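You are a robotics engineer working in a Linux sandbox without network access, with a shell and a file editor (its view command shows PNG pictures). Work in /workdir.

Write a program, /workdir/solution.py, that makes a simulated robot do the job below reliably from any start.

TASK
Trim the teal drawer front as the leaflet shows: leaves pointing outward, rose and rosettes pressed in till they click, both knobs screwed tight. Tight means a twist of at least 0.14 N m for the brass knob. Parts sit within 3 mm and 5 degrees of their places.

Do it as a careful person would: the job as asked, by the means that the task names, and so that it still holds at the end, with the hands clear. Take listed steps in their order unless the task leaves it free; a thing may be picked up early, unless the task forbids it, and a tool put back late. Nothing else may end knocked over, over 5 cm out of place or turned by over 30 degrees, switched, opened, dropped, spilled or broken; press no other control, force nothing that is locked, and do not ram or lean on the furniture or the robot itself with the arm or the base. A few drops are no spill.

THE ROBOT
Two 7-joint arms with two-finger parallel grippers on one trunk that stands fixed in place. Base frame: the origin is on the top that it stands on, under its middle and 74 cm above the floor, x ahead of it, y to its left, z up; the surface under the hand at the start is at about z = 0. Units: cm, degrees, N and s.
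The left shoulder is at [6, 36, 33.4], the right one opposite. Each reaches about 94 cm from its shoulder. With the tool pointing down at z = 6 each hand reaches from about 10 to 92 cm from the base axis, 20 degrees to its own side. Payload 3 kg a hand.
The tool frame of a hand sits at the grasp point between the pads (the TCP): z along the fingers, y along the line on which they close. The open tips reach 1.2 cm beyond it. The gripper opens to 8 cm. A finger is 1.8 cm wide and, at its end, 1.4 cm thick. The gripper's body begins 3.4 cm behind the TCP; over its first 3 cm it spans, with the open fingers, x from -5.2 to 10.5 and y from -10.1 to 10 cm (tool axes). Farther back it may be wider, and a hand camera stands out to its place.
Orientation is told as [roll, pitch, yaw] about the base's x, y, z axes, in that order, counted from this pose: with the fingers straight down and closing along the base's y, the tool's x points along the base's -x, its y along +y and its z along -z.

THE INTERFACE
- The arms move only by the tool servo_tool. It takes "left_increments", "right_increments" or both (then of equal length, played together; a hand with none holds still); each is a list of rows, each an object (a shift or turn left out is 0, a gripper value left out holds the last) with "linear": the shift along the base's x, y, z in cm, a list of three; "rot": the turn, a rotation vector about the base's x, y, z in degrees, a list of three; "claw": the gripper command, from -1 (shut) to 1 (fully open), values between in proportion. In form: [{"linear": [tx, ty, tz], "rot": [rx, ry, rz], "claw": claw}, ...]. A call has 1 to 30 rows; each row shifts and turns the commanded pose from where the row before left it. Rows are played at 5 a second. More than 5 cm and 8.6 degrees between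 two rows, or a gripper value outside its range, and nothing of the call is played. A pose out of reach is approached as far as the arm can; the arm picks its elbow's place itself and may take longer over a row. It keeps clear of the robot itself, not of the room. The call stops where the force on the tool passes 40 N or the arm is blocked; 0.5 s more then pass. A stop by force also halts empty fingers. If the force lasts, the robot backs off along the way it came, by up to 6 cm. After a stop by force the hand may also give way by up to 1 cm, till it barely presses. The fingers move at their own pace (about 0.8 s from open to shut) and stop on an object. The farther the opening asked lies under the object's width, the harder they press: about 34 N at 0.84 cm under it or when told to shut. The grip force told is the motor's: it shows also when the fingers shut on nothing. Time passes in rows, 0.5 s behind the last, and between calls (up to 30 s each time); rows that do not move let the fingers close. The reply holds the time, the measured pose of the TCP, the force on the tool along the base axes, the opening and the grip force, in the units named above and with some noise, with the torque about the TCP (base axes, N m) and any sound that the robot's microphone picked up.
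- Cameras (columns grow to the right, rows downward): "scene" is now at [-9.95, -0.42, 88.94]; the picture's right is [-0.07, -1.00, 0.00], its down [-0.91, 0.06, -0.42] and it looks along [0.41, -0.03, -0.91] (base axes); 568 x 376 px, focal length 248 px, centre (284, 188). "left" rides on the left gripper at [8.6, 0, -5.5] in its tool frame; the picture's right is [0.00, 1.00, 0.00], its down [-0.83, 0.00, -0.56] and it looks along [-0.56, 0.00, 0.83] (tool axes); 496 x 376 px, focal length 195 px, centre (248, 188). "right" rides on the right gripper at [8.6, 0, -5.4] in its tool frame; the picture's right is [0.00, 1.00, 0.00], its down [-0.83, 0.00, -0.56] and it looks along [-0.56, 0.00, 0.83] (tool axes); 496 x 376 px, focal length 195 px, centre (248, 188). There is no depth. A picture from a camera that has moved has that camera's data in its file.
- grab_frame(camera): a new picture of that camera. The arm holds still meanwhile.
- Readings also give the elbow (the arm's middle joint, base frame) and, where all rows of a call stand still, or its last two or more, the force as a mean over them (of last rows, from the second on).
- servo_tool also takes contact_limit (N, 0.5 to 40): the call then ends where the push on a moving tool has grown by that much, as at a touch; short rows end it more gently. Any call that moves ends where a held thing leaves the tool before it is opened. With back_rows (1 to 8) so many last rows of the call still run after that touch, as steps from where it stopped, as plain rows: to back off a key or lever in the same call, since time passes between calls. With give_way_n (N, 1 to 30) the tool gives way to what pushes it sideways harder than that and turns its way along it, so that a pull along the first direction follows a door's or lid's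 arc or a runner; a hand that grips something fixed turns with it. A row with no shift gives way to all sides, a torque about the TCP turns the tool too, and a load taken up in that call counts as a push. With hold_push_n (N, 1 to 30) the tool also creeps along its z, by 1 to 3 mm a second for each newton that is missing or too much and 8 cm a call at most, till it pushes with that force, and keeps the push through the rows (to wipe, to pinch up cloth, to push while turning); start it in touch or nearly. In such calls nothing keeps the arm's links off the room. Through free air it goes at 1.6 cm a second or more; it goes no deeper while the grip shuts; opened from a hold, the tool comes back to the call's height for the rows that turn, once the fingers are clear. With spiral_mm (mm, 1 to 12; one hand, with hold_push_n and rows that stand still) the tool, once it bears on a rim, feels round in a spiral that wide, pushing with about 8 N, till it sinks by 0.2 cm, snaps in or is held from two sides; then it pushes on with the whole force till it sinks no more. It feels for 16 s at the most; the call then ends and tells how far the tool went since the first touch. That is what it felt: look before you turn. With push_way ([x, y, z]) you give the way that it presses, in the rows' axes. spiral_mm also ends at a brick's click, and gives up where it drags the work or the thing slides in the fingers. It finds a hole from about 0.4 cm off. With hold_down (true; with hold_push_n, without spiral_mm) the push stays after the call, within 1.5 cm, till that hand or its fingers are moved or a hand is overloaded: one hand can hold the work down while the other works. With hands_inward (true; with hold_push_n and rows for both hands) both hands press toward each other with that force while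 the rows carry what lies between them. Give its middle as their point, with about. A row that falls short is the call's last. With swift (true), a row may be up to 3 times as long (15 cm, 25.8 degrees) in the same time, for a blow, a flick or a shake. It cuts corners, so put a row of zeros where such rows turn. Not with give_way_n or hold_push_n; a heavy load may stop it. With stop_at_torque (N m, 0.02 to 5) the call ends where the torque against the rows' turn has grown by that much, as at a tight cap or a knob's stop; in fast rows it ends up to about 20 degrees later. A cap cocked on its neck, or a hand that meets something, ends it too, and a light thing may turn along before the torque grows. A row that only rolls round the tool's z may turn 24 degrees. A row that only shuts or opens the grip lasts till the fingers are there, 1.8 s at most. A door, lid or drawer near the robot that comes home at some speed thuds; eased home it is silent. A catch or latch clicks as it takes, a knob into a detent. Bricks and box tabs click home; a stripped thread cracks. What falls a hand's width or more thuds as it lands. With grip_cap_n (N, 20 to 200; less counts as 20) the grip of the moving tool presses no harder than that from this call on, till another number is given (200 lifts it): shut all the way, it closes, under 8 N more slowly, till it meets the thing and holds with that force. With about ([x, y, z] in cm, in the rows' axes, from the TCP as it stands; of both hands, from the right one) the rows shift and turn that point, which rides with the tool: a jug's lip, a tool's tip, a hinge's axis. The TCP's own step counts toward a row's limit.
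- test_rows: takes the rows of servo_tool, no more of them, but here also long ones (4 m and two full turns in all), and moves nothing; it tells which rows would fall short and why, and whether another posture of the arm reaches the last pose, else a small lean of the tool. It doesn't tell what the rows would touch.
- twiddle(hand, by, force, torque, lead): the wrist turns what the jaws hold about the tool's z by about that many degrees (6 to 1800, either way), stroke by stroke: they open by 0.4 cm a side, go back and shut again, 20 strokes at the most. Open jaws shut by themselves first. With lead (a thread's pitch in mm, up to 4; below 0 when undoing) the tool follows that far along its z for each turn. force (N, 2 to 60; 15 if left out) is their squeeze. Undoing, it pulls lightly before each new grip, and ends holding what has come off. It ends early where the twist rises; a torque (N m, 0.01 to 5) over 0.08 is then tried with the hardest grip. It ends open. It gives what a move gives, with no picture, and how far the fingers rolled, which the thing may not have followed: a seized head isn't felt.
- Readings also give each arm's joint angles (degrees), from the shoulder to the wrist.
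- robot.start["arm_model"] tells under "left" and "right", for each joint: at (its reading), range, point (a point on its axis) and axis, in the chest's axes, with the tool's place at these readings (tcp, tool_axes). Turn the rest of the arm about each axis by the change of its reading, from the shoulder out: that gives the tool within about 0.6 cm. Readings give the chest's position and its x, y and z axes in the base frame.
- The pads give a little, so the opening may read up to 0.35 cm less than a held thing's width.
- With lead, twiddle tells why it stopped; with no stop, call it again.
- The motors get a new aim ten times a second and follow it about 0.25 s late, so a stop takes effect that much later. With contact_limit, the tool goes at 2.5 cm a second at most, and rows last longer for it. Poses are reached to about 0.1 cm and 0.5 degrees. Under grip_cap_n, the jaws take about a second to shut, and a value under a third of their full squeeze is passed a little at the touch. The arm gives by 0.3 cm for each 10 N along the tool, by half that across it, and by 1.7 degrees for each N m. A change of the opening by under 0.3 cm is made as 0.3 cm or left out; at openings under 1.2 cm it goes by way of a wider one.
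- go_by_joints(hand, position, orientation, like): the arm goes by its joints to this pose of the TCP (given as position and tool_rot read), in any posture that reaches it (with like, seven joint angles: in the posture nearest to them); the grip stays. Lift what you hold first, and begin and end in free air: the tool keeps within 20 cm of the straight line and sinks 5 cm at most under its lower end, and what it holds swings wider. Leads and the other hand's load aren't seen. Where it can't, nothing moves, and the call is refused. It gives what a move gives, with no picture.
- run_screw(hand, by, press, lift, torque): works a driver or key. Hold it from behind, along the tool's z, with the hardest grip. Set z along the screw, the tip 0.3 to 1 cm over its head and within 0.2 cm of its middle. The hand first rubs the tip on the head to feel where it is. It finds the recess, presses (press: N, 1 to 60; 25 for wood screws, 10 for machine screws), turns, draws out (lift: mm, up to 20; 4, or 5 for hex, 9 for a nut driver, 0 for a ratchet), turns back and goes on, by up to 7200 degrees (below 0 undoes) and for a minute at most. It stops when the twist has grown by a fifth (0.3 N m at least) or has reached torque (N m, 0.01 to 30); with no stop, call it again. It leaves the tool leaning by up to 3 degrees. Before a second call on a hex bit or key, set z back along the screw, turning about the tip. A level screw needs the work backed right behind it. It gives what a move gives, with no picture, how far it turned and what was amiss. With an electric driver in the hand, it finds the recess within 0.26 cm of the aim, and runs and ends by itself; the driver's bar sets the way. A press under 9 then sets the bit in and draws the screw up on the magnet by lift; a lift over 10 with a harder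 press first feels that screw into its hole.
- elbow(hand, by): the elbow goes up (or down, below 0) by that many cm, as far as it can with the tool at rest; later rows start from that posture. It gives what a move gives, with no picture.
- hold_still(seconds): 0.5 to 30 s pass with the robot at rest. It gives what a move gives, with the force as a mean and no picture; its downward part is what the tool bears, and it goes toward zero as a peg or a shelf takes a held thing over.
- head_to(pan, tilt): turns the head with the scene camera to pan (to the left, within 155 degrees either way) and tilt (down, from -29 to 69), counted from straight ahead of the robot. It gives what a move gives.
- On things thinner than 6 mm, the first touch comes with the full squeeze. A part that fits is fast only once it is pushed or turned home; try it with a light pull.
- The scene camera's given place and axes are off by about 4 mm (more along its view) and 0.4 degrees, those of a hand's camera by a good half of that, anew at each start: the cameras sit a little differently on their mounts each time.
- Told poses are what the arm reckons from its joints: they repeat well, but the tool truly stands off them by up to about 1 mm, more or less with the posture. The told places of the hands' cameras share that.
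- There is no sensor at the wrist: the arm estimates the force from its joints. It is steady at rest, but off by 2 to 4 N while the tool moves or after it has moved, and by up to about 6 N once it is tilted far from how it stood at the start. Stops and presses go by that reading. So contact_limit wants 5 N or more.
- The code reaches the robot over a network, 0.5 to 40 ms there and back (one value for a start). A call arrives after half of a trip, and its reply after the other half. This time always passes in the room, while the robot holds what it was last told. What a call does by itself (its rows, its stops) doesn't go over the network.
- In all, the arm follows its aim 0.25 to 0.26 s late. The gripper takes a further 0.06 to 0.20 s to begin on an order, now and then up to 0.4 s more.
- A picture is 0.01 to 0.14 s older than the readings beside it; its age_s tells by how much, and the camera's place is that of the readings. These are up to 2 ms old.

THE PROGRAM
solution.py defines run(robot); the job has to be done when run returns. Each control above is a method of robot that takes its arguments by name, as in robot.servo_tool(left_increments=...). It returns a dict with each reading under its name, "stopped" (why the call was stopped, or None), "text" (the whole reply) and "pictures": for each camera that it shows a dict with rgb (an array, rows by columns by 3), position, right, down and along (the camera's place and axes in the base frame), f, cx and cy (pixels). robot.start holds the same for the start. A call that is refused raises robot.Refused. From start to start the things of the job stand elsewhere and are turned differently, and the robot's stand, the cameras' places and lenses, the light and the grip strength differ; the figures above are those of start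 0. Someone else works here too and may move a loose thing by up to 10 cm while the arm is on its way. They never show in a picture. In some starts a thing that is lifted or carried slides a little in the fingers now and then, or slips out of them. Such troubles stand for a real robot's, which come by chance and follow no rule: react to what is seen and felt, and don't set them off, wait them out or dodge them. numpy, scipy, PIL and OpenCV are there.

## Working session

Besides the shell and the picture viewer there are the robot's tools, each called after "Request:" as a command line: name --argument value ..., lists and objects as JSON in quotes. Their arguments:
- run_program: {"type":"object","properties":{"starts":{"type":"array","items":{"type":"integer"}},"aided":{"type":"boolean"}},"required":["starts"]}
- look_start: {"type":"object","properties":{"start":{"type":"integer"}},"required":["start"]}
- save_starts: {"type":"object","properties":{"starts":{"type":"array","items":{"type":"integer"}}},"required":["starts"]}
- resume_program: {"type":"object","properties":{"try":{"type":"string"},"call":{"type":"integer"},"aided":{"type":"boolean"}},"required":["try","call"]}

Start 0 reads:
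clock: 0.0
left_position: [64.37, 13.06, 25.85]
left_tool_rot: [0.0, -0.1, 0.1]
left_contact_force: [0.0, 0.0, 0.0]
left_ft_torque: [0.0, 0.0, 0.0]
left_finger_gap: 8.01
left_finger_force: 0.1
left_joint angles: [14.2, 17.7, 8.0, 106.2, -2.9, 56.2, 23.5]
left_elbow: [22.58, 30.59, 61.0]
right_position: [45.18, -28.62, 27.13]
right_tool_rot: [0.0, 0.0, 0.0]
right_contact_force: [0.0, 0.0, 0.0]
right_ft_torque: [0.0, 0.0, 0.0]
right_finger_gap: 8.01
right_finger_force: 0.1
right_joint angles: [4.8, -21.5, 5.9, 150.8, 2.8, 50.6, 8.5]
right_elbow: [2.01, -35.49, 65.8]
chest position: [-0.02, 0.01, 33.39]
chest axes: [[1.0, -0.0002, 0.0], [0.0002, 1.0, 0.0], [0.0, 0.0, 1.0]]
head pan, tilt: [-4.0, 65.5]
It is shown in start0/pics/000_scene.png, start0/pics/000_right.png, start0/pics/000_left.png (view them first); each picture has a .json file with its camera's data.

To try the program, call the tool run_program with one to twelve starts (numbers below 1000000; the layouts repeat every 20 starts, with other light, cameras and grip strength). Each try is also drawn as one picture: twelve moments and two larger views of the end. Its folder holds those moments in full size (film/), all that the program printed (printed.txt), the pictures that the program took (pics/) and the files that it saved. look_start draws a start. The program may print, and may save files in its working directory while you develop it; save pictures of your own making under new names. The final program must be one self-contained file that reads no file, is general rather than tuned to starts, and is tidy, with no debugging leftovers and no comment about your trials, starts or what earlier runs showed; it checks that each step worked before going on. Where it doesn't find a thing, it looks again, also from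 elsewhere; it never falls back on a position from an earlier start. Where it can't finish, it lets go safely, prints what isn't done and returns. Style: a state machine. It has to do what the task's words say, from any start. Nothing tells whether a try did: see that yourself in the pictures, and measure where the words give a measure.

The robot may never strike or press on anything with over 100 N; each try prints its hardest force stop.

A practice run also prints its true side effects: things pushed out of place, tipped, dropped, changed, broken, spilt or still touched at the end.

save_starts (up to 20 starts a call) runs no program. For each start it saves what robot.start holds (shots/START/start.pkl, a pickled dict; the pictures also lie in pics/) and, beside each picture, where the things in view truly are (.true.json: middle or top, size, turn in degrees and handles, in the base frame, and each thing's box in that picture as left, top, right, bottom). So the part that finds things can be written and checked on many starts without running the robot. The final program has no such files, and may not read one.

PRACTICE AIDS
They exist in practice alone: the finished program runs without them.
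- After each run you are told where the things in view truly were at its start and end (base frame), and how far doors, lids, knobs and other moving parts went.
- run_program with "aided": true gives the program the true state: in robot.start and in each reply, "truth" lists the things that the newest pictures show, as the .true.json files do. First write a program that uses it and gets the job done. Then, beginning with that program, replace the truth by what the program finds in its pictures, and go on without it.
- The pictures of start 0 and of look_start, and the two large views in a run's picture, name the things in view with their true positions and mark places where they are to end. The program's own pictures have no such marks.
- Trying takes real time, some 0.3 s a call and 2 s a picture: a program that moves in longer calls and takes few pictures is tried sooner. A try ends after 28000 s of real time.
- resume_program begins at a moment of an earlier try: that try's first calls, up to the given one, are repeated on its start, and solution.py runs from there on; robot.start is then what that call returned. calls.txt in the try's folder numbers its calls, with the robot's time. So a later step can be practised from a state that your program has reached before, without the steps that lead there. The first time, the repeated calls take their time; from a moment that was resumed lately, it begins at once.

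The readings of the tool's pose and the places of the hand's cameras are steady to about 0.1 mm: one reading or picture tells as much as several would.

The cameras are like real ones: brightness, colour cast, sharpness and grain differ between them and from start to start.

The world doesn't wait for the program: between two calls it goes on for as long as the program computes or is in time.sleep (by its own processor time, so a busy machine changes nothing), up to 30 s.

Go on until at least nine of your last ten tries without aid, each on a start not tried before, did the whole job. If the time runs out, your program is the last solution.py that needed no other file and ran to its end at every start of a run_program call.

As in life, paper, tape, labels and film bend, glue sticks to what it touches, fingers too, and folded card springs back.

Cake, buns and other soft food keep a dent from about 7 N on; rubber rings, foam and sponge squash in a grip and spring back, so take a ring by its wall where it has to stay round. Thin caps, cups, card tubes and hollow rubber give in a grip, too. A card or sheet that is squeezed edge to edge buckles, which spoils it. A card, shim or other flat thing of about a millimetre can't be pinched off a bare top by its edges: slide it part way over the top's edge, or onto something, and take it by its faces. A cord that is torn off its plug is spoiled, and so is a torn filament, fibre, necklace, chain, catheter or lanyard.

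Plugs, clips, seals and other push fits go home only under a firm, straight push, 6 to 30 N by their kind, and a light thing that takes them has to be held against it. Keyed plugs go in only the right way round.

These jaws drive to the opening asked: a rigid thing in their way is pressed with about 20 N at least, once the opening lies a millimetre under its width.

```bash
cd /workdir; ls -laR . | head -60; cat start0/pics/*.json; nproc; free -g; python3 -c "import sys, cv2, scipy, numpy; print(sys.version, cv2.__version__, scipy.__version__, numpy.__version__)"
```

```text
.:
total 16
drwxr-xr-x  4 agent agent 4096 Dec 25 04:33 .
drwxr-xr-x 22 root  root  4096 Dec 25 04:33 ..
drwxr-xr-x  2 agent agent 4096 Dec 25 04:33 pics
drwxr-xr-x  3 agent agent 4096 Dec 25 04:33 start0

./pics:
total 8
drwxr-xr-x 2 agent agent 4096 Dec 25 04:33 .
drwxr-xr-x 4 agent agent 4096 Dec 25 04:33 ..

./start0:
total 12
drwxr-xr-x 3 agent agent 4096 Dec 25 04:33 .
drwxr-xr-x 4 agent agent 4096 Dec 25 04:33 ..
drwxr-xr-x 2 agent agent 4096 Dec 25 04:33 pics

./start0/pics:
total 792
drwxr-xr-x 2 agent agent   4096 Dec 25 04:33 .
drwxr-xr-x 3 agent agent   4096 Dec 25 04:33 ..
-rw-r--r-- 1 agent agent    192 Jan  1  1970 000_left.json
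-rw-r--r-- 1 agent agent 256850 Jan  1  1970 000_left.png
-rw-r--r-- 1 agent agent    193 Jan  1  1970 000_right.json
-rw-r--r-- 1 agent agent 210379 Jan  1  1970 000_right.png
-rw-r--r-- 1 agent agent    196 Jan  1  1970 000_scene.json
-rw-r--r-- 1 agent agent 319377 Jan  1  1970 000_scene.png
{"position": [55.89, 12.96, 31.32], "right": [-0.0036, 1.0, -0.0018], "down": [0.8269, 0.004, 0.5623], "along": [0.5623, 0.0005, -0.8269], "f": 195.3, "cx": 248.0, "cy": 188.0, "age_s": 0.096}{"position": [36.58, -28.6, 32.59], "right": [-0.0013, 1.0, -0.0016], "down": [0.8275, 0.002, 0.5614], "along": [0.5614, -0.0006, -0.8275], "f": 195.3, "cx": 248.0, "cy": 188.0, "age_s": 0.078}{"position": [-9.95, -0.42, 88.94], "right": [-0.0702, -0.9975, 0.0], "down": [-0.9074, 0.0638, -0.4154], "along": [0.4144, -0.0292, -0.9096], "f": 248.4, "cx": 284.0, "cy": 188.0, "age_s": 0.096}2
               total        used        free      shared  buff/cache   available
Mem:               3           0           3           0           0           3
Swap:              0           0           0
3.13.15 (main, Aug  5 2026, 12:25:43) [GCC 15.3.0] 4.12.0 1.16.1 2.3.5
```

View /workdir/start0/pics/000_scene.png

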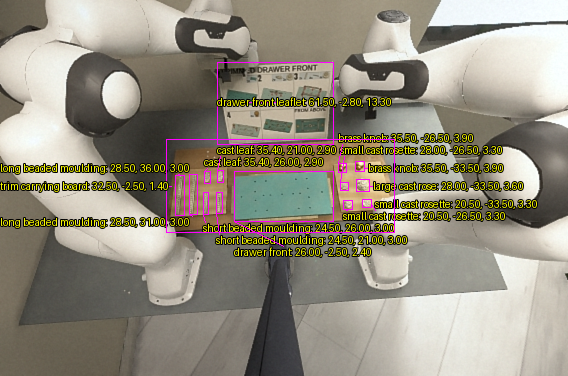

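View /workdir/start0/pics/000_right.png

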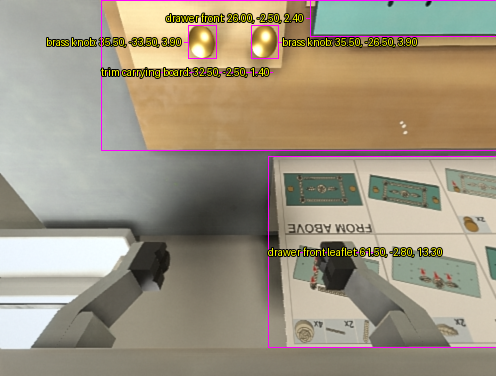

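View /workdir/start0/pics/000_left.png

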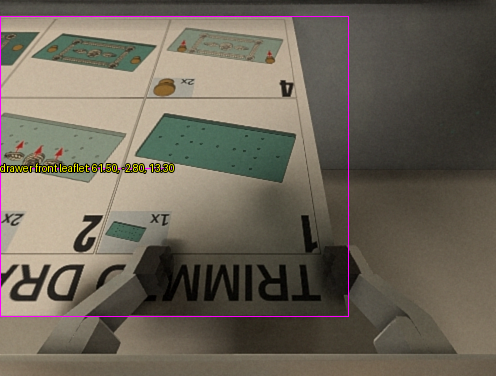

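Request:
save_starts --starts '[0,1,2,3,4,5,6,7,8,9,10,11,12,13,14,15,16,17,18,19]'

```text
shots/0: start.pkl, pics/000_scene.true.json, pics/000_right.true.json, pics/000_left.true.json
shots/1: start.pkl, pics/000_scene.true.json, pics/000_right.true.json, pics/000_left.true.json
shots/2: start.pkl, pics/000_scene.true.json, pics/000_right.true.json, pics/000_left.true.json
shots/3: start.pkl, pics/000_scene.true.json, pics/000_right.true.json, pics/000_left.true.json
shots/4: start.pkl, pics/000_scene.true.json, pics/000_right.true.json, pics/000_left.true.json
shots/5: start.pkl, pics/000_scene.true.json, pics/000_right.true.json, pics/000_left.true.json
shots/6: start.pkl, pics/000_scene.true.json, pics/000_right.true.json, pics/000_left.true.json
shots/7: start.pkl, pics/000_scene.true.json, pics/000_right.true.json, pics/000_left.true.json
shots/8: start.pkl, pics/000_scene.true.json, pics/000_right.true.json, pics/000_left.true.json
shots/9: start.pkl, pics/000_scene.true.json, pics/000_right.true.json, pics/000_left.true.json
shots/10: start.pkl, pics/000_scene.true.json, pics/000_right.true.json, pics/000_left.true.json
shots/11: start.pkl, pics/000_scene.true.json, pics/000_right.true.json, pics/000_left.true.json
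shots/12: start.pkl, pics/000_scene.true.json, pics/000_right.true.json, pics/000_left.true.json
shots/13: start.pkl, pics/000_scene.true.json, pics/000_right.true.json, pics/000_left.true.json
shots/14: start.pkl, pics/000_scene.true.json, pics/000_right.true.json, pics/000_left.true.json
shots/15: start.pkl, pics/000_scene.true.json, pics/000_right.true.json, pics/000_left.true.json
shots/16: start.pkl, pics/000_scene.true.json, pics/000_right.true.json, pics/000_left.true.json
shots/17: start.pkl, pics/000_scene.true.json, pics/000_right.true.json, pics/000_left.true.json
shots/18: start.pkl, pics/000_scene.true.json, pics/000_right.true.json, pics/000_left.true.json
shots/19: start.pkl, pics/000_scene.true.json, pics/000_right.true.json, pics/000_left.true.json
```

```bash
cd /workdir; ls shots/0 shots/0/pics; cat shots/0/pics/000_scene.true.json; echo; python3 -c "
import pickle
s=pickle.load(open('shots/0/start.pkl','rb'))
for k,v in s.items():
    if k=='pictures':
        for c,p in v.items(): print(c,{a:(b if a!='rgb' else b.shape) for a,b in p.items()})
    else: print(k,v)
"
```

```text
shots/0:
pics
start.pkl

shots/0/pics:
000_left.json
000_left.png
000_left.true.json
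000_right.json
000_right.png
000_right.true.json
000_scene.json
000_scene.png
000_scene.true.json
{"time_s": 0.0, "things": [{"name": "long beaded moulding", "centre": [28.5, 36.0, 3.0], "size": [16.0, 1.4, 2.2], "yaw": 0.0, "tilt": 0, "foot_top_z": [1.9, 4.1], "box": [175, 175, 184, 215]}, {"name": "long beaded moulding", "centre": [28.5, 31.0, 3.0], "size": [16.0, 1.4, 2.2], "yaw": 0.0, "tilt": 0, "foot_top_z": [1.9, 4.1], "box": [189, 174, 197, 214]}, {"name": "short beaded moulding", "centre": [24.5, 26.0, 3.0], "size": [8.0, 1.4, 2.2], "yaw": 0.0, "tilt": 0, "foot_top_z": [1.9, 4.1], "box": [203, 192, 208, 214]}, {"name": "short beaded moulding", "centre": [24.5, 21.0, 3.0], "size": [8.0, 1.4, 2.2], "yaw": 0.0, "tilt": 0, "foot_top_z": [1.9, 4.1], "box": [216, 192, 222, 213]}, {"name": "cast leaf", "centre": [35.4, 26.0, 2.9], "size": [4.9, 2.3, 2.0], "yaw": 0.0, "tilt": 0, "foot_top_z": [1.9, 3.9], "box": [204, 171, 210, 183]}, {"name": "cast leaf", "centre": [35.4, 21.0, 2.9], "size": [4.9, 2.3, 2.0], "yaw": 0.0, "tilt": 0, "foot_top_z": [1.9, 3.9], "box": [217, 170, 223, 182]}, {"name": "small cast rosette", "centre": [20.5, -26.5, 3.3], "size": [3.0, 3.0, 2.7], "yaw": -90.0, "tilt": 0, "foot_top_z": [1.9, 4.6], "box": [343, 200, 352, 209]}, {"name": "small cast rosette", "centre": [20.5, -33.5, 3.3], "size": [3.0, 3.0, 2.7], "yaw": -90.0, "tilt": 0, "foot_top_z": [1.9, 4.6], "box": [362, 199, 371, 207]}, {"name": "small cast rosette", "centre": [28.0, -26.5, 3.3], "size": [3.0, 3.0, 2.7], "yaw": -90.0, "tilt": 0, "foot_top_z": [1.9, 4.6], "box": [340, 182, 348, 190]}, {"name": "large cast rose", "centre": [28.0, -33.5, 3.6], "size": [4.6, 4.6, 3.4], "yaw": -90.0, "tilt": 0, "foot_top_z": [1.9, 5.3], "box": [356, 179, 369, 191]}, {"name": "brass knob", "centre":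 [35.5, -26.5, 3.9], "size": [3.0, 3.0, 4.2], "yaw": -90.0, "tilt": 0, "foot_top_z": [1.8, 6.0], "box": [338, 163, 346, 172]}, {"name": "brass knob", "centre": [35.5, -33.5, 3.9], "size": [3.0, 3.0, 4.2], "yaw": -90.0, "tilt": 0, "foot_top_z": [1.8, 6.0], "box": [355, 161, 364, 171]}, {"name": "drawer front leaflet", "centre": [61.5, -2.8, 13.3], "size": [42.0, 19.3, 26.5], "yaw": -90.0, "tilt": 0, "foot_top_z": [0.0, 26.5], "box": [217, 62, 333, 144]}, {"name": "trim carrying board", "centre": [32.5, -2.5, 1.4], "size": [86.0, 35.0, 2.7], "yaw": -90.0, "tilt": 0, "foot_top_z": [0.0, 2.7], "box": [166, 139, 394, 232]}, {"name": "drawer front", "centre": [26.0, -2.5, 2.4], "size": [36.0, 17.4, 1.8], "yaw": -90.0, "tilt": 0, "foot_top_z": [1.5, 3.3], "box": [234, 171, 333, 221]}]}
stopped None
text clock: 0.0
left_position: [64.37, 13.06, 25.85]
left_tool_rot: [0.0, -0.1, 0.1]
left_contact_force: [0.0, 0.0, 0.0]
left_ft_torque: [0.0, 0.0, 0.0]
left_finger_gap: 8.01
left_finger_force: 0.1
left_joint angles: [14.2, 17.7, 8.0, 106.2, -2.9, 56.2, 23.5]
left_elbow: [22.58, 30.59, 61.0]
right_position: [45.18, -28.62, 27.13]
right_tool_rot: [0.0, 0.0, 0.0]
right_contact_force: [0.0, 0.0, 0.0]
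right_ft_torque: [0.0, 0.0, 0.0]
right_finger_gap: 8.01
right_finger_force: 0.1
right_joint angles: [4.8, -21.5, 5.9, 150.8, 2.8, 50.6, 8.5]
right_elbow: [2.01, -35.49, 65.8]
chest position: [-0.02, 0.01, 33.39]
chest axes: [[1.0, -0.0002, 0.0], [0.0002, 1.0, 0.0], [0.0, 0.0, 1.0]]
head pan, tilt: [-4.0, 65.5]
clock 0.0
left_position [64.37, 13.06, 25.85]
left_tool_rot [0.0, -0.1, 0.1]
left_contact_force [0.0, 0.0, 0.0]
left_ft_torque [0.0, 0.0, 0.0]
left_finger_gap 8.01
left_finger_force 0.1
left_joint angles [14.2, 17.7, 8.0, 106.2, -2.9, 56.2, 23.5]
left_elbow [22.58, 30.59, 61.0]
right_position [45.18, -28.62, 27.13]
right_tool_rot [0.0, 0.0, 0.0]
right_contact_force [0.0, 0.0, 0.0]
right_ft_torque [0.0, 0.0, 0.0]
right_finger_gap 8.01
right_finger_force 0.1
right_joint angles [4.8, -21.5, 5.9, 150.8, 2.8, 50.6, 8.5]
right_elbow [2.01, -35.49, 65.8]
chest position [-0.02, 0.01, 33.39]
chest axes [[1.0, -0.0002, 0.0], [0.0002, 1.0, 0.0], [0.0, 0.0, 1.0]]
head pan, tilt [-4.0, 65.5]
scene {'position': array([-9.95, -0.42, 88.94]), 'right': array([-0.0702, -0.9975,  0.    ]), 'down': array([-0.9074,  0.0638, -0.4154]), 'along': array([ 0.4144, -0.0292, -0.9096]), 'f': 248.4, 'cx': 284.0, 'cy': 188.0, 'age_s': 0.096, 'rgb': (376, 568, 3)}
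right {'position': array([ 36.58, -28.6 ,  32.59]), 'right': array([-0.0013,  1.    , -0.0016]), 'down': array([0.8275, 0.002 , 0.5614]), 'along': array([ 5.614e-01, -6.000e-04, -8.275e-01]), 'f': 195.3, 'cx': 248.0, 'cy': 188.0, 'age_s': 0.078, 'rgb': (376, 496, 3)}
left {'position': array([55.89, 12.96, 31.32]), 'right': array([-0.0036,  1.    , -0.0018]), 'down': array([0.8269, 0.004 , 0.5623]), 'along': array([ 5.623e-01,  5.000e-04, -8.269e-01]), 'f': 195.3, 'cx': 248.0, 'cy': 188.0, 'age_s': 0.096, 'rgb': (376, 496, 3)}
arm_model {'left': {'at': [14.15, 17.71, 7.96, 106.23, -2.93, 56.18, 23.49], 'range': [[-164.0, 164.0], [-99.0, 99.0], [-164.0, 164.0], [6.0, 174.0], [-164.0, 164.0], [-33.0, 179.0], [-209.0, 119.0]], 'point': [[6.0, 36.0, 0.0], [6.0, 36.0, 0.0], [15.32, 33.65, 30.11], [22.59, 30.64, 27.62], [56.27, 16.55, 13.14], [56.27, 16.55, 13.14], [64.36, 13.06, 2.45]], 'axis': [[0.0, 0.0, -1.0], [0.2445, 0.9696, 0.0], [-0.2949, 0.0744, -0.9526], [0.3701, 0.928, -0.0421], [-0.7634, 0.3297, 0.5555], [0.3967, 0.918, 0.0003], [-0.0013, 0.0002, 1.0]], 'slides': [False, False, False, False, False, False, False], 'tcp': [64.37, 13.05, -7.55], 'tool_axes': [[-1.0, -0.002, -0.0013], [-0.002, 1.0, -0.0002], [0.0013, -0.0002, -1.0]]}, 'right': {'at': [4.8, -21.49, 5.89, 150.77, 2.78, 50.64, 8.53], 'range': [[-164.0, 164.0], [-99.0, 99.0], [-164.0, 164.0], [6.0, 174.0], [-164.0, 164.0], [-33.0, 179.0], [-209.0, 119.0]], 'point': [[6.0, -36.0, 0.0], [6.0, -36.0, 0.0], [-5.54, -36.97, 29.41], [2.0, -35.49, 32.41], [36.48, -29.92, 14.44], [36.48, -29.92, 14.44], [45.18, -28.61, 3.74]], 'axis': [[0.0, 0.0, 1.0], [-0.0838, 0.9965, 0.0], [-0.365, -0.0307, 0.9305], [-0.1784, 0.9832, -0.0376], [0.7648, 0.1146, -0.634], [-0.1482, 0.989, -0.0001], [0.0003, 0.0, -1.0]], 'slides': [False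, False, False, False, False, False, False], 'tcp': [45.19, -28.61, -6.26], 'tool_axes': [[-1.0, 0.0001, -0.0003], [0.0001, 1.0, 0.0], [0.0003, 0.0, -1.0]]}}
```

```bash
cd /workdir; mkdir -p v; python3 -c "
import pickle,cv2,numpy as np
for part in range(2):
  ims=[]
  for i in range(part*10,part*10+10):
    s=pickle.load(open(f'shots/{i}/start.pkl','rb'))
    im=s['pictures']['scene']['rgb'].copy()
    cv2.putText(im,str(i),(10,30),0,1,(255,0,0),2)
    ims.append(im)
  ims+= [ims[0]*0]*2
  g=np.vstack([np.hstack(ims[r*3:r*3+3]) for r in range(4)])
  cv2.imwrite(f'v/scenes{part}.png',g[...,::-1])
"
```

```text
(no output)
```

View /workdir/v/scenes0.png

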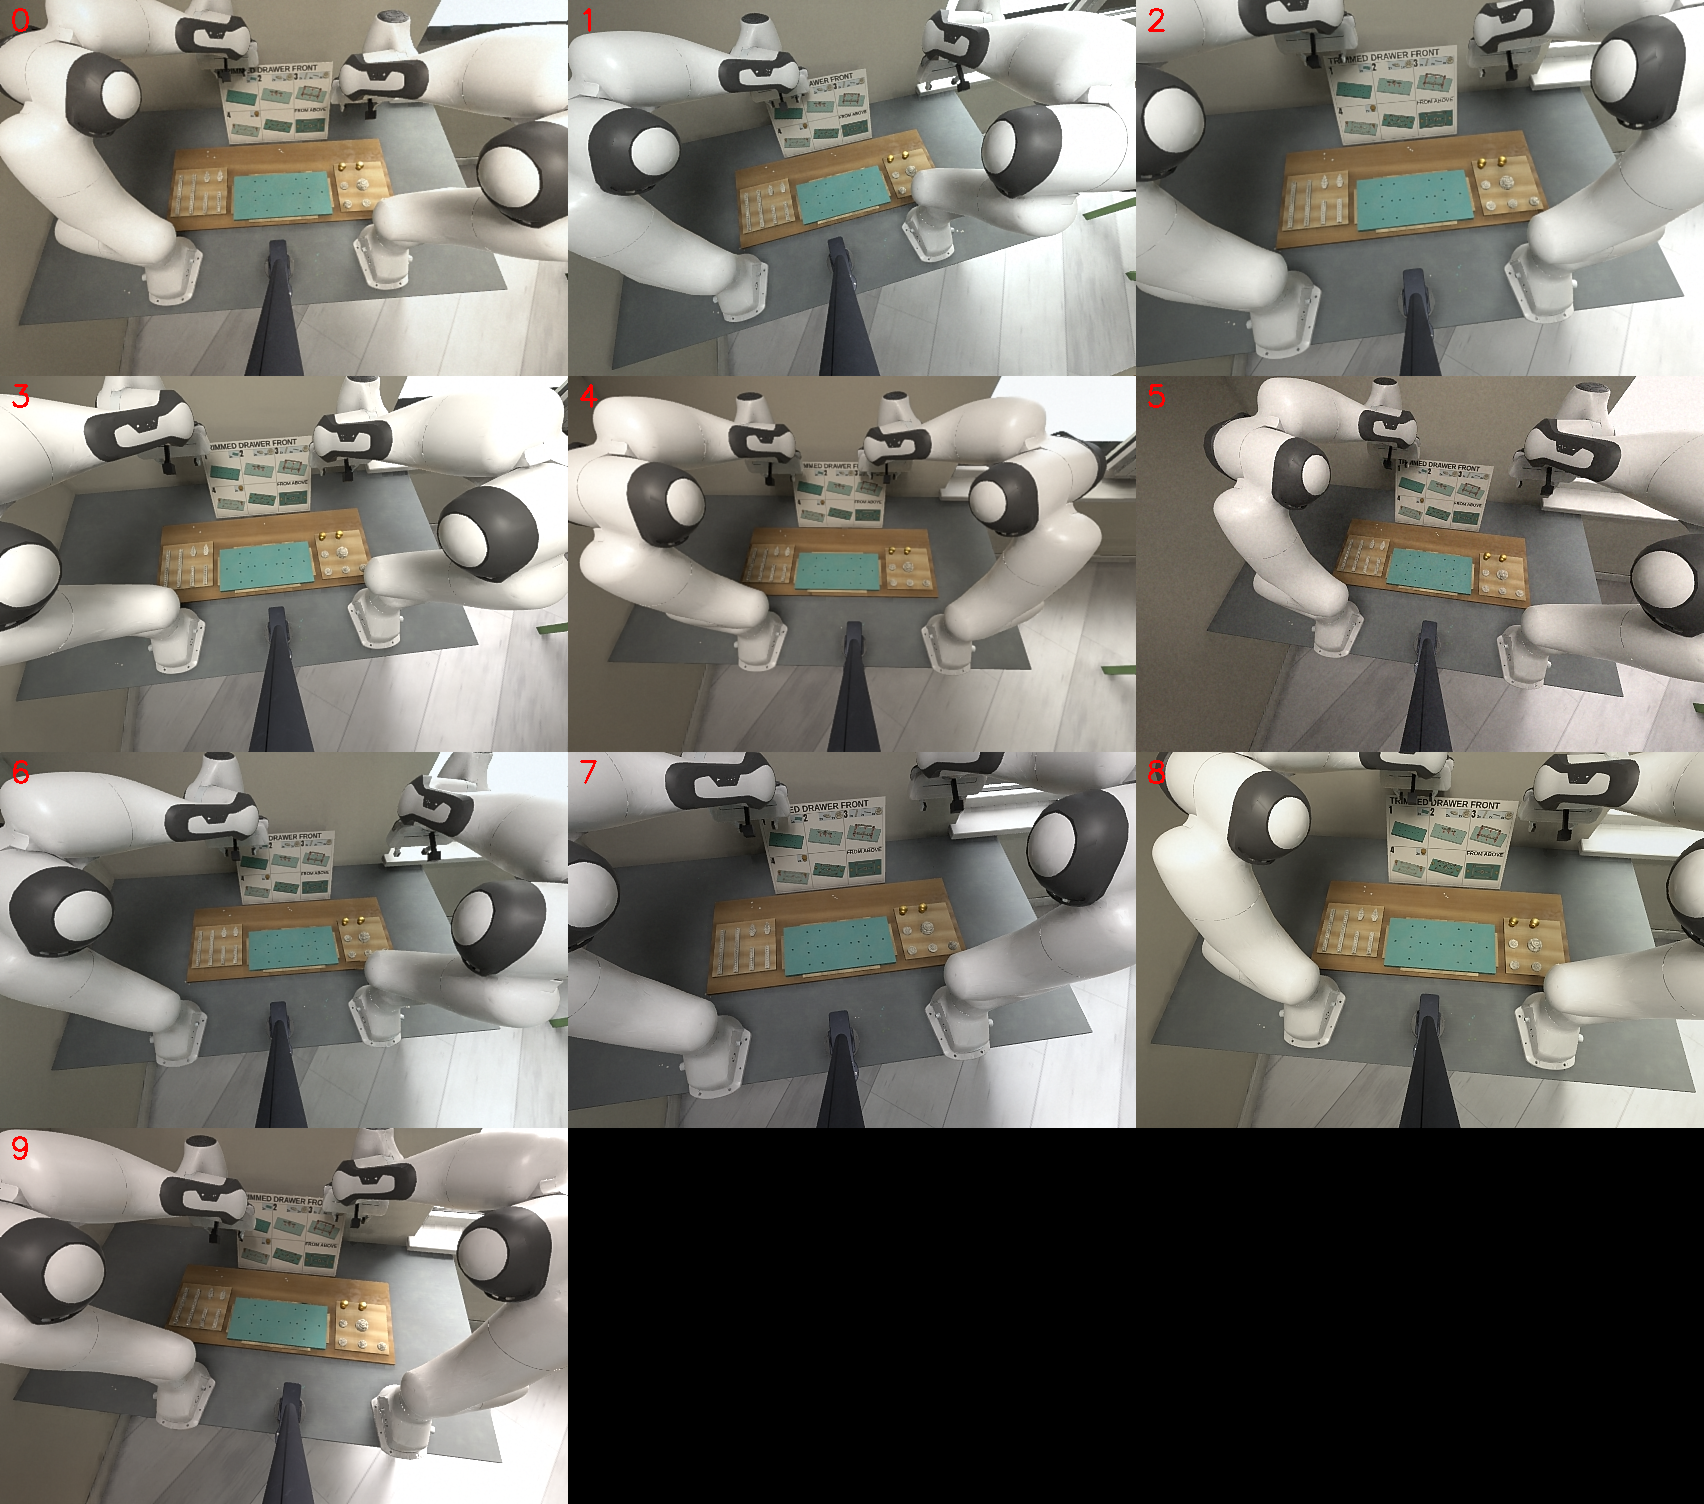

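```bash
cd /workdir; python3 -c "
import json,pickle,numpy as np
for i in range(20):
    T={}
    s=pickle.load(open(f'shots/{i}/start.pkl','rb'))
    t=json.load(open(f'shots/{i}/pics/000_scene.true.json'))['things']
    b=[x for x in t if x['name']=='trim carrying board'][0]
    d=[x for x in t if x['name']=='drawer front'][0]
    l=[x for x in t if 'leaflet' in x['name']][0]
    a=np.radians(b['yaw']+90);R=np.array([[np.cos(a),np.sin(a)],[-np.sin(a),np.cos(a)]])
    print(i,'board',b['centre'],b['yaw'],'front',d['centre'],d['yaw'],d['size'],'leaflet',l['centre'],l['yaw'],'L',s['left_position'],'R',s['right_position'],s['head pan, tilt'],s['pictures']['scene']['f'],s['pictures']['left']['f'],s['pictures']['right']['f'], s['chest position'])
    print('    ',' '.join('%s(%.1f,%.1f,%.0f)'%(x['name'].split()[0][:2]+x['name'].split()[-1][:2],*(R@(np.array(x['centre'][:2])-d['centre'][:2])),x['yaw']-b['yaw']) for x in t if x['name'] not in('drawer front',)))
"
```

```text
0 board [32.5, -2.5, 1.4] -90.0 front [26.0, -2.5, 2.4] -90.0 [36.0, 17.4, 1.8] leaflet [61.5, -2.8, 13.3] -90.0 L [64.37, 13.06, 25.85] R [45.18, -28.62, 27.13] [-4.0, 65.5] 248.4 195.3 195.3 [-0.02, 0.01, 33.39]
     lomo(2.5,38.5,90) lomo(2.5,33.5,90) shmo(-1.5,28.5,90) shmo(-1.5,23.5,90) cale(9.4,28.5,90) cale(9.4,23.5,90) smro(-5.5,-24.0,0) smro(-5.5,-31.0,0) smro(2.0,-24.0,0) laro(2.0,-31.0,0) brkn(9.5,-24.0,0) brkn(9.5,-31.0,0) drle(35.5,-0.3,0) trbo(6.5,0.0,0)
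1 board [32.5, -7.5, 1.4] -90.0 front [26.0, -7.5, 2.4] -90.0 [36.0, 17.4, 1.8] leaflet [61.0, -7.5, 13.3] -90.0 L [57.48, 5.47, 26.41] R [42.53, -47.39, 34.66] [-15.2, 66.0] 226.4 195.3 195.3 [-0.0, 0.0, 33.41]
     lomo(2.5,38.5,90) lomo(2.5,33.5,90) shmo(-1.5,28.5,90) shmo(-1.5,23.5,90) cale(9.4,28.5,90) cale(9.4,23.5,90) smro(-5.5,-24.0,0) smro(2.0,-24.0,0) laro(2.0,-31.0,0) brkn(9.5,-24.0,0) brkn(9.5,-31.0,0) drle(35.0,0.0,0) trbo(6.5,0.0,0)Traceback (most recent call last):
  File "<string>", line 8, in <module>
    d=[x for x in t if x['name']=='drawer front'][0]
      ~~~~~~~~~~~~~~~~~~~~~~~~~~~~~~~~~~~~~~~~~~~^^^
IndexError: list index out of range
```

Request:
look_start --start 2

```text
clock: 0.0
left_position: [61.91, 18.11, 33.11]
left_tool_rot: [0.0, 0.0, 0.0]
left_contact_force: [0.0, 0.0, 0.0]
left_ft_torque: [0.0, 0.0, 0.0]
left_finger_gap: 8.0
left_finger_force: 0.0
left_joint angles: [13.3, 6.8, 4.6, 110.2, -0.6, 63.1, 18.2]
left_elbow: [17.4, 32.6, 63.79]
right_position: [59.68, -31.73, 25.64]
right_tool_rot: [0.1, 0.1, -0.5]
right_contact_force: [0.0, 0.0, 0.0]
right_ft_torque: [0.0, 0.0, 0.0]
right_finger_gap: 8.0
right_finger_force: 0.0
right_joint angles: [4.1, 3.6, 0.4, 125.9, 0.1, 50.6, 5.0]
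right_elbow: [16.2, -35.19, 64.39]
chest position: [-0.0, -0.01, 33.4]
chest axes: [[1.0, -0.0002, 0.0], [0.0002, 1.0, 0.0], [0.0, 0.0, 1.0]]
head pan, tilt: [-6.5, 63.2]
pictures: runs/002_start2/pics/000_scene.png, runs/002_start2/pics/000_right.png, runs/002_start2/pics/000_left.png
```

```bash
cd /workdir; python3 -c "
import json,pickle,numpy as np
for i in range(20):
    s=pickle.load(open(f'shots/{i}/start.pkl','rb'))
    t=json.load(open(f'shots/{i}/pics/000_scene.true.json'))['things']
    b=[x for x in t if x['name']=='trim carrying board'][0]
    d=[x for x in t if x['name']=='drawer front']
    d=d[0] if d else dict(centre=None,yaw=None)
    l=[x for x in t if 'leaflet' in x['name']][0]
    a=np.radians(b['yaw']+90);R=np.array([[np.cos(a),np.sin(a)],[-np.sin(a),np.cos(a)]])
    print(i,'board',b['centre'],b['yaw'],'front',d['centre'],d['yaw'],'leaflet',l['centre'],l['yaw'],'L',s['left_position'],'R',s['right_position'],s['head pan, tilt'],s['pictures']['scene']['f'],s['pictures']['left']['f'],s['pictures']['right']['f'])
    print('    ',' '.join('%s(%.1f,%.1f,%.0f)'%(x['name'].split()[0][:2]+x['name'].split()[-1][:2],*(R@(np.array(x['centre'][:2])-b['centre'][:2])),x['yaw']-b['yaw']) for x in t if 'board' not in x['name'] and 'leaflet' not in x['name']))
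"; cat shots/2/pics/000_scene.true.json
```

```text
0 board [32.5, -2.5, 1.4] -90.0 front [26.0, -2.5, 2.4] -90.0 leaflet [61.5, -2.8, 13.3] -90.0 L [64.37, 13.06, 25.85] R [45.18, -28.62, 27.13] [-4.0, 65.5] 248.4 195.3 195.3
     lomo(-4.0,38.5,90) lomo(-4.0,33.5,90) shmo(-8.0,28.5,90) shmo(-8.0,23.5,90) cale(2.9,28.5,90) cale(2.9,23.5,90) smro(-12.0,-24.0,0) smro(-12.0,-31.0,0) smro(-4.5,-24.0,0) laro(-4.5,-31.0,0) brkn(3.0,-24.0,0) brkn(3.0,-31.0,0) drfr(-6.5,0.0,0)
1 board [32.5, -7.5, 1.4] -90.0 front [26.0, -7.5, 2.4] -90.0 leaflet [61.0, -7.5, 13.3] -90.0 L [57.48, 5.47, 26.41] R [42.53, -47.39, 34.66] [-15.2, 66.0] 226.4 195.3 195.3
     lomo(-4.0,38.5,90) lomo(-4.0,33.5,90) shmo(-8.0,28.5,90) shmo(-8.0,23.5,90) cale(2.9,28.5,90) cale(2.9,23.5,90) smro(-12.0,-24.0,0) smro(-4.5,-24.0,0) laro(-4.5,-31.0,0) brkn(3.0,-24.0,0) brkn(3.0,-31.0,0) drfr(-6.5,0.0,0)
2 board [37.5, -2.5, 1.4] -90.0 front None None leaflet [66.4, -0.3, 13.3] -90.0 L [61.91, 18.11, 33.11] R [59.68, -31.73, 25.64] [-6.5, 63.2] 293.0 195.3 195.3
     lomo(-4.0,38.5,90) lomo(-4.0,33.5,90) shmo(-8.0,28.5,90) shmo(-8.0,23.5,90) cale(2.9,28.5,90) cale(2.9,23.5,90) smro(-12.0,-24.0,0) smro(-12.0,-31.0,0) smro(-12.0,-38.0,0) smro(-4.5,-24.0,0) laro(-4.5,-31.0,0) brkn(3.0,-24.0,0) brkn(3.0,-31.0,0)
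3 board [32.5, 2.5, 1.4] -90.0 front [26.0, 2.5, 2.4] -90.0 leaflet [61.4, 1.4, 13.3] -91.0 L [49.1, 24.21, 35.03] R [46.74, -24.7, 28.71] [-6.3, 66.7] 235.9 195.3 195.3
     lomo(-4.0,38.5,90) lomo(-4.0,33.5,90) shmo(-8.0,28.5,90) shmo(-8.0,23.5,90) cale(2.9,28.5,90) cale(2.9,23.5,90) smro(-12.0,-24.0,0) smro(-12.0,-31.0,0) smro(-12.0,-38.0,0) smro(-4.5,-24.0,0) laro(-4.5,-31.0,0) brkn(3.0,-24.0,0) brkn(3.0,-31.0,0) drfr(-6.5,0.0,0)
4 board [37.5, 7.5, 1.4] -90.0 front [31.0, 7.5, 2.4] -90.0 leaflet [66.0, 7.5, 13.3] -90.0 L [58.31, 29.76, 29.22] R [60.89, -10.74, 28.34] [1.0, 63.0] 217.7 195.3 195.3
     lomo(-4.0,38.5,90) lomo(-4.0,33.5,90) shmo(-8.0,28.5,90) shmo(-8.0,23.5,90) cale(2.8,28.5,90) cale(2.8,23.5,90) smro(-12.0,-24.0,0) smro(-12.0,-31.0,0) smro(-12.0,-38.0,0) smro(-4.5,-24.0,0) laro(-4.5,-31.0,0) brkn(3.0,-24.0,0) brkn(3.0,-31.0,0) drfr(-6.5,0.0,0)
5 board [37.5, 2.5, 1.4] -90.0 front None None leaflet [66.0, 2.5, 13.3] -90.0 L [64.99, 22.26, 28.54] R [51.99, -28.82, 35.92] [8.3, 63.6] 217.5 195.3 195.3
     lomo(-4.0,38.5,90) lomo(-4.0,33.5,90) shmo(-8.0,28.5,90) shmo(-8.0,23.5,90) cale(2.9,28.5,90) cale(2.9,23.5,90) smro(-12.0,-24.0,0) smro(-12.0,-31.0,0) smro(-12.0,-38.0,0) smro(-4.5,-24.0,0) laro(-4.5,-31.0,0) brkn(3.0,-24.0,0) brkn(3.0,-31.0,0)
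6 board [37.5, -7.5, 1.4] -90.0 front [31.0, -7.5, 2.4] -90.0 leaflet [66.0, -7.5, 13.3] -90.0 L [53.66, 9.11, 33.95] R [46.24, -46.97, 36.44] [-4.9, 62.2] 229.9 195.3 195.3
     lomo(-4.0,38.5,90) lomo(-4.0,33.5,90) shmo(-8.0,28.5,90) shmo(-8.0,23.5,90) cale(2.8,28.5,90) cale(2.8,23.5,90) smro(-12.0,-24.0,0) smro(-12.0,-31.0,0) smro(-4.5,-24.0,0) laro(-4.5,-31.0,0) brkn(3.0,-24.0,0) brkn(3.0,-31.0,0) drfr(-6.5,0.0,0)
7 board [37.5, -2.5, 1.4] -90.0 front [31.0, -2.5, 2.4] -90.0 leaflet [66.0, -2.5, 13.3] -90.0 L [57.11, 16.4, 31.61] R [56.59, -35.58, 33.75] [-7.7, 63.7] 283.8 195.3 195.3
     lomo(-4.0,38.5,90) lomo(-4.0,33.5,90) shmo(-8.0,28.5,90) shmo(-8.0,23.5,90) cale(2.8,28.5,90) cale(2.8,23.5,90) smro(-12.0,-24.0,0) smro(-12.0,-31.0,0) smro(-12.0,-38.0,0) smro(-4.5,-24.0,0) laro(-4.5,-31.0,0) brkn(3.0,-24.0,0) brkn(3.0,-31.0,0) drfr(-6.5,0.0,0)
8 board [32.5, -2.5, 1.4] -90.0 front None None leaflet [61.0, -2.5, 13.3] -90.0 L [62.58, 8.41, 29.67] R [53.2, -30.38, 29.04] [4.4, 66.7] 279.4 195.3 195.3
     lomo(-4.0,38.5,90) lomo(-4.0,33.5,90) shmo(-8.0,28.5,90) shmo(-8.0,23.5,90) cale(2.8,28.5,90) cale(2.8,23.5,90) smro(-12.0,-24.0,0) smro(-12.0,-31.0,0) smro(-4.5,-24.0,0) laro(-4.5,-31.0,0) brkn(3.0,-24.0,0) brkn(3.0,-31.0,0)
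9 board [37.5, 7.5, 1.4] -90.0 front [31.0, 7.5, 2.4] -90.0 leaflet [66.0, 7.5, 13.3] -90.0 L [49.26, 26.61, 27.76] R [60.22, -13.57, 27.91] [7.1, 62.8] 253.0 195.3 195.3
     lomo(-4.0,38.5,90) lomo(-4.0,33.5,90) shmo(-8.0,28.5,90) shmo(-8.0,23.5,90) cale(2.8,28.5,90) cale(2.8,23.5,90) smro(-12.0,-24.0,0) smro(-12.0,-31.0,0) smro(-12.0,-38.0,0) smro(-4.5,-24.0,0) laro(-4.5,-31.0,0) brkn(3.0,-24.0,0) brkn(3.0,-31.0,0) drfr(-6.5,0.0,0)
{"time_s": 0.0, "things": [{"name": "long beaded moulding", "centre": [33.5, 36.0, 3.0], "size": [16.0, 1.4, 2.2], "yaw": 0.0, "tilt": 0, "foot_top_z": [1.9, 4.1], "box": [151, 181, 161, 229]}, {"name": "long beaded moulding", "centre": [33.5, 31.0, 3.0], "size": [16.0, 1.4, 2.2], "yaw": 0.0, "tilt": 0, "foot_top_z": [1.9, 4.1], "box": [168, 180, 176, 227]}, {"name": "short beaded moulding", "centre": [29.5, 26.0, 3.0], "size": [8.0, 1.4, 2.2], "yaw": 0.0, "tilt": 0, "foot_top_z": [1.9, 4.1], "box": [185, 200, 191, 225]}, {"name": "short beaded moulding", "centre": [29.5, 21.0, 3.0], "size": [8.0, 1.4, 2.2], "yaw": 0.0, "tilt": 0, "foot_top_z": [1.9, 4.1], "box": [201, 198, 206, 223]}, {"name": "cast leaf", "centre": [40.4, 26.0, 2.9], "size": [4.9, 2.3, 2.0], "yaw": 0.0, "tilt": 0, "foot_top_z": [1.9, 3.9], "box": [185, 175, 193, 189]}, {"name": "cast leaf", "centre": [40.4, 21.0, 2.9], "size": [4.9, 2.3, 2.0], "yaw": 0.0, "tilt": 0, "foot_top_z": [1.9, 3.9], "box": [200, 174, 208, 188]}, {"name": "small cast rosette", "centre": [25.5, -26.5, 3.3], "size": [3.0, 3.0, 2.7], "yaw": -90.0, "tilt": 0, "foot_top_z": [1.9, 4.6], "box": [350, 201, 360, 211]}, {"name": "small cast rosette", "centre": [25.5, -33.5, 3.3], "size": [3.0, 3.0, 2.7], "yaw": -90.0, "tilt": 0, "foot_top_z": [1.9, 4.6], "box": [371, 199, 381, 209]}, {"name": "small cast rosette",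 "centre": [25.5, -40.5, 3.3], "size": [3.0, 3.0, 2.7], "yaw": -90.0, "tilt": 0, "foot_top_z": [1.9, 4.6], "box": [393, 197, 403, 206]}, {"name": "small cast rosette", "centre": [33.0, -26.5, 3.3], "size": [3.0, 3.0, 2.7], "yaw": -90.0, "tilt": 0, "foot_top_z": [1.9, 4.6], "box": [345, 181, 354, 190]}, {"name": "large cast rose", "centre": [33.0, -33.5, 3.6], "size": [4.6, 4.6, 3.4], "yaw": -90.0, "tilt": 0, "foot_top_z": [1.9, 5.3], "box": [363, 176, 378, 190]}, {"name": "brass knob", "centre": [40.5, -26.5, 3.9], "size": [3.0, 3.0, 4.2], "yaw": -90.0, "tilt": 0, "foot_top_z": [1.8, 6.0], "box": [341, 158, 351, 169]}, {"name": "brass knob", "centre": [40.5, -33.5, 3.9], "size": [3.0, 3.0, 4.2], "yaw": -90.0, "tilt": 0, "foot_top_z": [1.8, 6.0], "box": [361, 156, 371, 167]}, {"name": "drawer front leaflet", "centre": [66.4, -0.3, 13.3], "size": [42.0, 19.3, 26.5], "yaw": -90.0, "tilt": 0, "foot_top_z": [0.0, 26.5], "box": [187, 45, 321, 146]}, {"name": "trim carrying board", "centre": [37.5, -2.5, 1.4], "size": [86.0, 35.0, 2.7], "yaw": -90.0, "tilt": 0, "foot_top_z": [0.0, 2.7], "box": [140, 130, 413, 250]}]}Traceback (most recent call last):
  File "<string>", line 6, in <module>
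    b=[x for x in t if x['name']=='trim carrying board'][0]
      ~~~~~~~~~~~~~~~~~~~~~~~~~~~~~~~~~~~~~~~~~~~~~~~~~~^^^
IndexError: list index out of range
```

View /workdir/runs/002_start2/pics/000_scene.png

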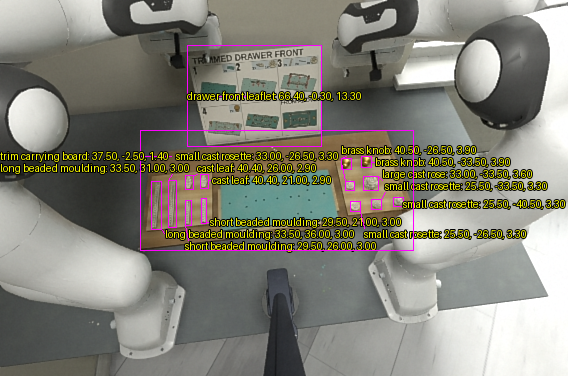

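```bash
cd /workdir; python3 -c "
import json,pickle,numpy as np
for i in range(10,20):
    s=pickle.load(open(f'shots/{i}/start.pkl','rb'))
    t=json.load(open(f'shots/{i}/pics/000_scene.true.json'))['things']
    print(i,'L',s['left_position'],'R',s['right_position'],s['head pan, tilt'],s['pictures']['scene']['f'])
    print('    ',' '.join('%s(%.1f,%.1f,%.0f)'%(x['name'].split()[0][:2]+x['name'].split()[-1][:2],*x['centre'][:2],x['yaw']) for x in t))
"
```

```text
10 L [64.26, 26.19, 28.17] R [61.05, -28.58, 31.26] [0.7, 63.1] 292.4
     lomo(33.5,41.0,0) lomo(33.5,36.0,0) shmo(29.5,31.0,0) shmo(29.5,26.0,0) cale(40.3,31.0,0) cale(40.3,26.0,0) smro(25.5,-21.5,-90) smro(25.5,-28.5,-90) smro(25.5,-35.5,-90) smro(33.0,-21.5,-90) laro(33.0,-28.5,-90) brkn(40.5,-21.5,-90) brkn(40.5,-28.5,-90) drle(66.0,2.5,-90)
11 L [53.98, 7.93, 35.33] R [43.33, -44.35, 36.24] [-3.3, 59.3] 227.4
     lomo(33.5,31.0,0) lomo(33.5,26.0,0) shmo(29.5,21.0,0) shmo(29.5,16.0,0) cale(40.3,21.0,0) cale(40.3,16.0,0) smro(25.5,-31.5,-90) smro(25.5,-38.5,-90) smro(25.5,-45.5,-90) smro(33.0,-31.5,-90) laro(33.0,-38.5,-90) brkn(40.5,-31.5,-90) brkn(40.5,-38.5,-90) drle(66.0,-7.5,-90) trbo(37.5,-7.5,-90) drfr(31.0,-7.5,-90)
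12 L [66.84, 19.26, 35.63] R [46.46, -25.81, 33.48] [2.2, 64.2] 212.9
     lomo(33.5,36.0,0) lomo(33.5,31.0,0) shmo(29.5,26.0,0) shmo(29.5,21.0,0) cale(40.3,26.0,0) cale(40.3,21.0,0) smro(25.5,-26.5,-90) smro(25.5,-33.5,-90) smro(25.5,-40.5,-90) smro(33.0,-26.5,-90) laro(33.0,-33.5,-90) brkn(40.5,-26.5,-90) brkn(40.5,-33.5,-90) drle(66.0,-2.5,-90) trbo(37.5,-2.5,-90) drfr(31.0,-2.5,-90)
13 L [65.91, 11.08, 30.18] R [45.42, -32.93, 30.29] [-1.1, 65.6] 230.0
     lomo(28.5,36.0,0) lomo(28.5,31.0,0) shmo(24.5,26.0,0) shmo(24.5,21.0,0) cale(35.3,26.0,0) cale(35.3,21.0,0) smro(20.5,-26.5,-90) smro(20.5,-33.5,-90) smro(28.0,-26.5,-90) laro(28.0,-33.5,-90) brkn(35.5,-26.5,-90) brkn(35.5,-33.5,-90) drle(61.0,-2.5,-90) trbo(32.5,-2.5,-90)
14 L [64.27, 20.55, 30.52] R [55.94, -30.52, 32.28] [0.0, 63.0] 213.0
     lomo(33.5,36.0,0) lomo(33.5,31.0,0) shmo(29.5,26.0,0) shmo(29.5,21.0,0) cale(40.3,26.0,0) cale(40.3,21.0,0) smro(25.5,-26.5,-90) smro(25.5,-33.5,-90) smro(25.5,-40.5,-90) smro(33.0,-26.5,-90) laro(33.0,-33.5,-90) brkn(40.5,-26.5,-90) brkn(40.5,-33.5,-90) drle(66.0,-2.5,-90)
15 L [66.12, 11.8, 29.07] R [49.63, -30.84, 34.44] [-6.9, 61.0] 283.5
     lomo(28.5,36.0,0) lomo(28.5,31.0,0) shmo(24.5,26.0,0) shmo(24.5,21.0,0) cale(35.4,26.0,0) cale(35.4,21.0,0) smro(20.5,-26.5,-90) smro(20.5,-33.5,-90) smro(28.0,-26.5,-90) laro(28.0,-33.5,-90) brkn(35.5,-26.5,-90) brkn(35.5,-33.5,-90) drle(61.0,-2.5,-90)
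16 L [62.5, 9.85, 32.58] R [49.44, -32.85, 34.57] [-6.9, 59.1] 235.1
     lomo(33.5,36.0,0) lomo(33.5,31.0,0) shmo(29.5,26.0,0) shmo(29.5,21.0,0) cale(40.4,26.0,0) cale(40.4,21.0,0) smro(25.5,-26.5,-90) smro(25.5,-33.5,-90) smro(25.5,-40.5,-90) smro(33.0,-26.5,-90) laro(33.0,-33.5,-90) brkn(40.5,-26.5,-90) brkn(40.5,-33.5,-90) drle(66.0,-2.5,-90) trbo(37.5,-2.5,-90)
17 L [55.37, 8.31, 35.71] R [53.92, -30.19, 29.69] [-3.1, 65.0] 266.3
     lomo(28.5,36.0,0) lomo(28.5,31.0,0) shmo(24.5,26.0,0) shmo(24.5,21.0,0) cale(35.3,26.0,0) cale(35.3,21.0,0) smro(20.5,-26.5,-90) smro(20.5,-33.5,-90) smro(28.0,-26.5,-90) laro(28.0,-33.5,-90) brkn(35.5,-26.5,-90) brkn(35.5,-33.5,-90) drle(61.0,-2.5,-90) trbo(32.5,-2.5,-90)
18 L [55.28, 8.49, 32.46] R [45.12, -33.45, 27.58] [3.1, 65.5] 228.0
     lomo(28.5,36.0,0) lomo(28.5,31.0,0) shmo(24.5,26.0,0) shmo(24.5,21.0,0) cale(35.3,26.0,0) cale(35.3,21.0,0) smro(20.5,-26.5,-90) smro(20.5,-33.5,-90) smro(28.0,-26.5,-90) laro(28.0,-33.5,-90) brkn(35.5,-26.5,-90) brkn(35.5,-33.5,-90) drle(61.0,-2.5,-90) trbo(32.5,-2.5,-90) drfr(26.0,-2.5,-90)
19 L [53.71, 16.53, 26.16] R [44.44, -30.66, 26.57] [-12.7, 66.8] 239.4
     lomo(28.5,36.0,0) lomo(28.5,31.0,0) shmo(24.5,26.0,0) shmo(24.5,21.0,0) cale(35.4,26.0,0) cale(35.4,21.0,0) smro(20.5,-26.5,-90) smro(20.5,-33.5,-90) smro(28.0,-26.5,-90) laro(28.0,-33.5,-90) brkn(35.5,-26.5,-90) brkn(35.5,-33.5,-90) drle(61.0,-2.5,-90) trbo(32.5,-2.5,-90) drfr(26.0,-2.5,-90)
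```

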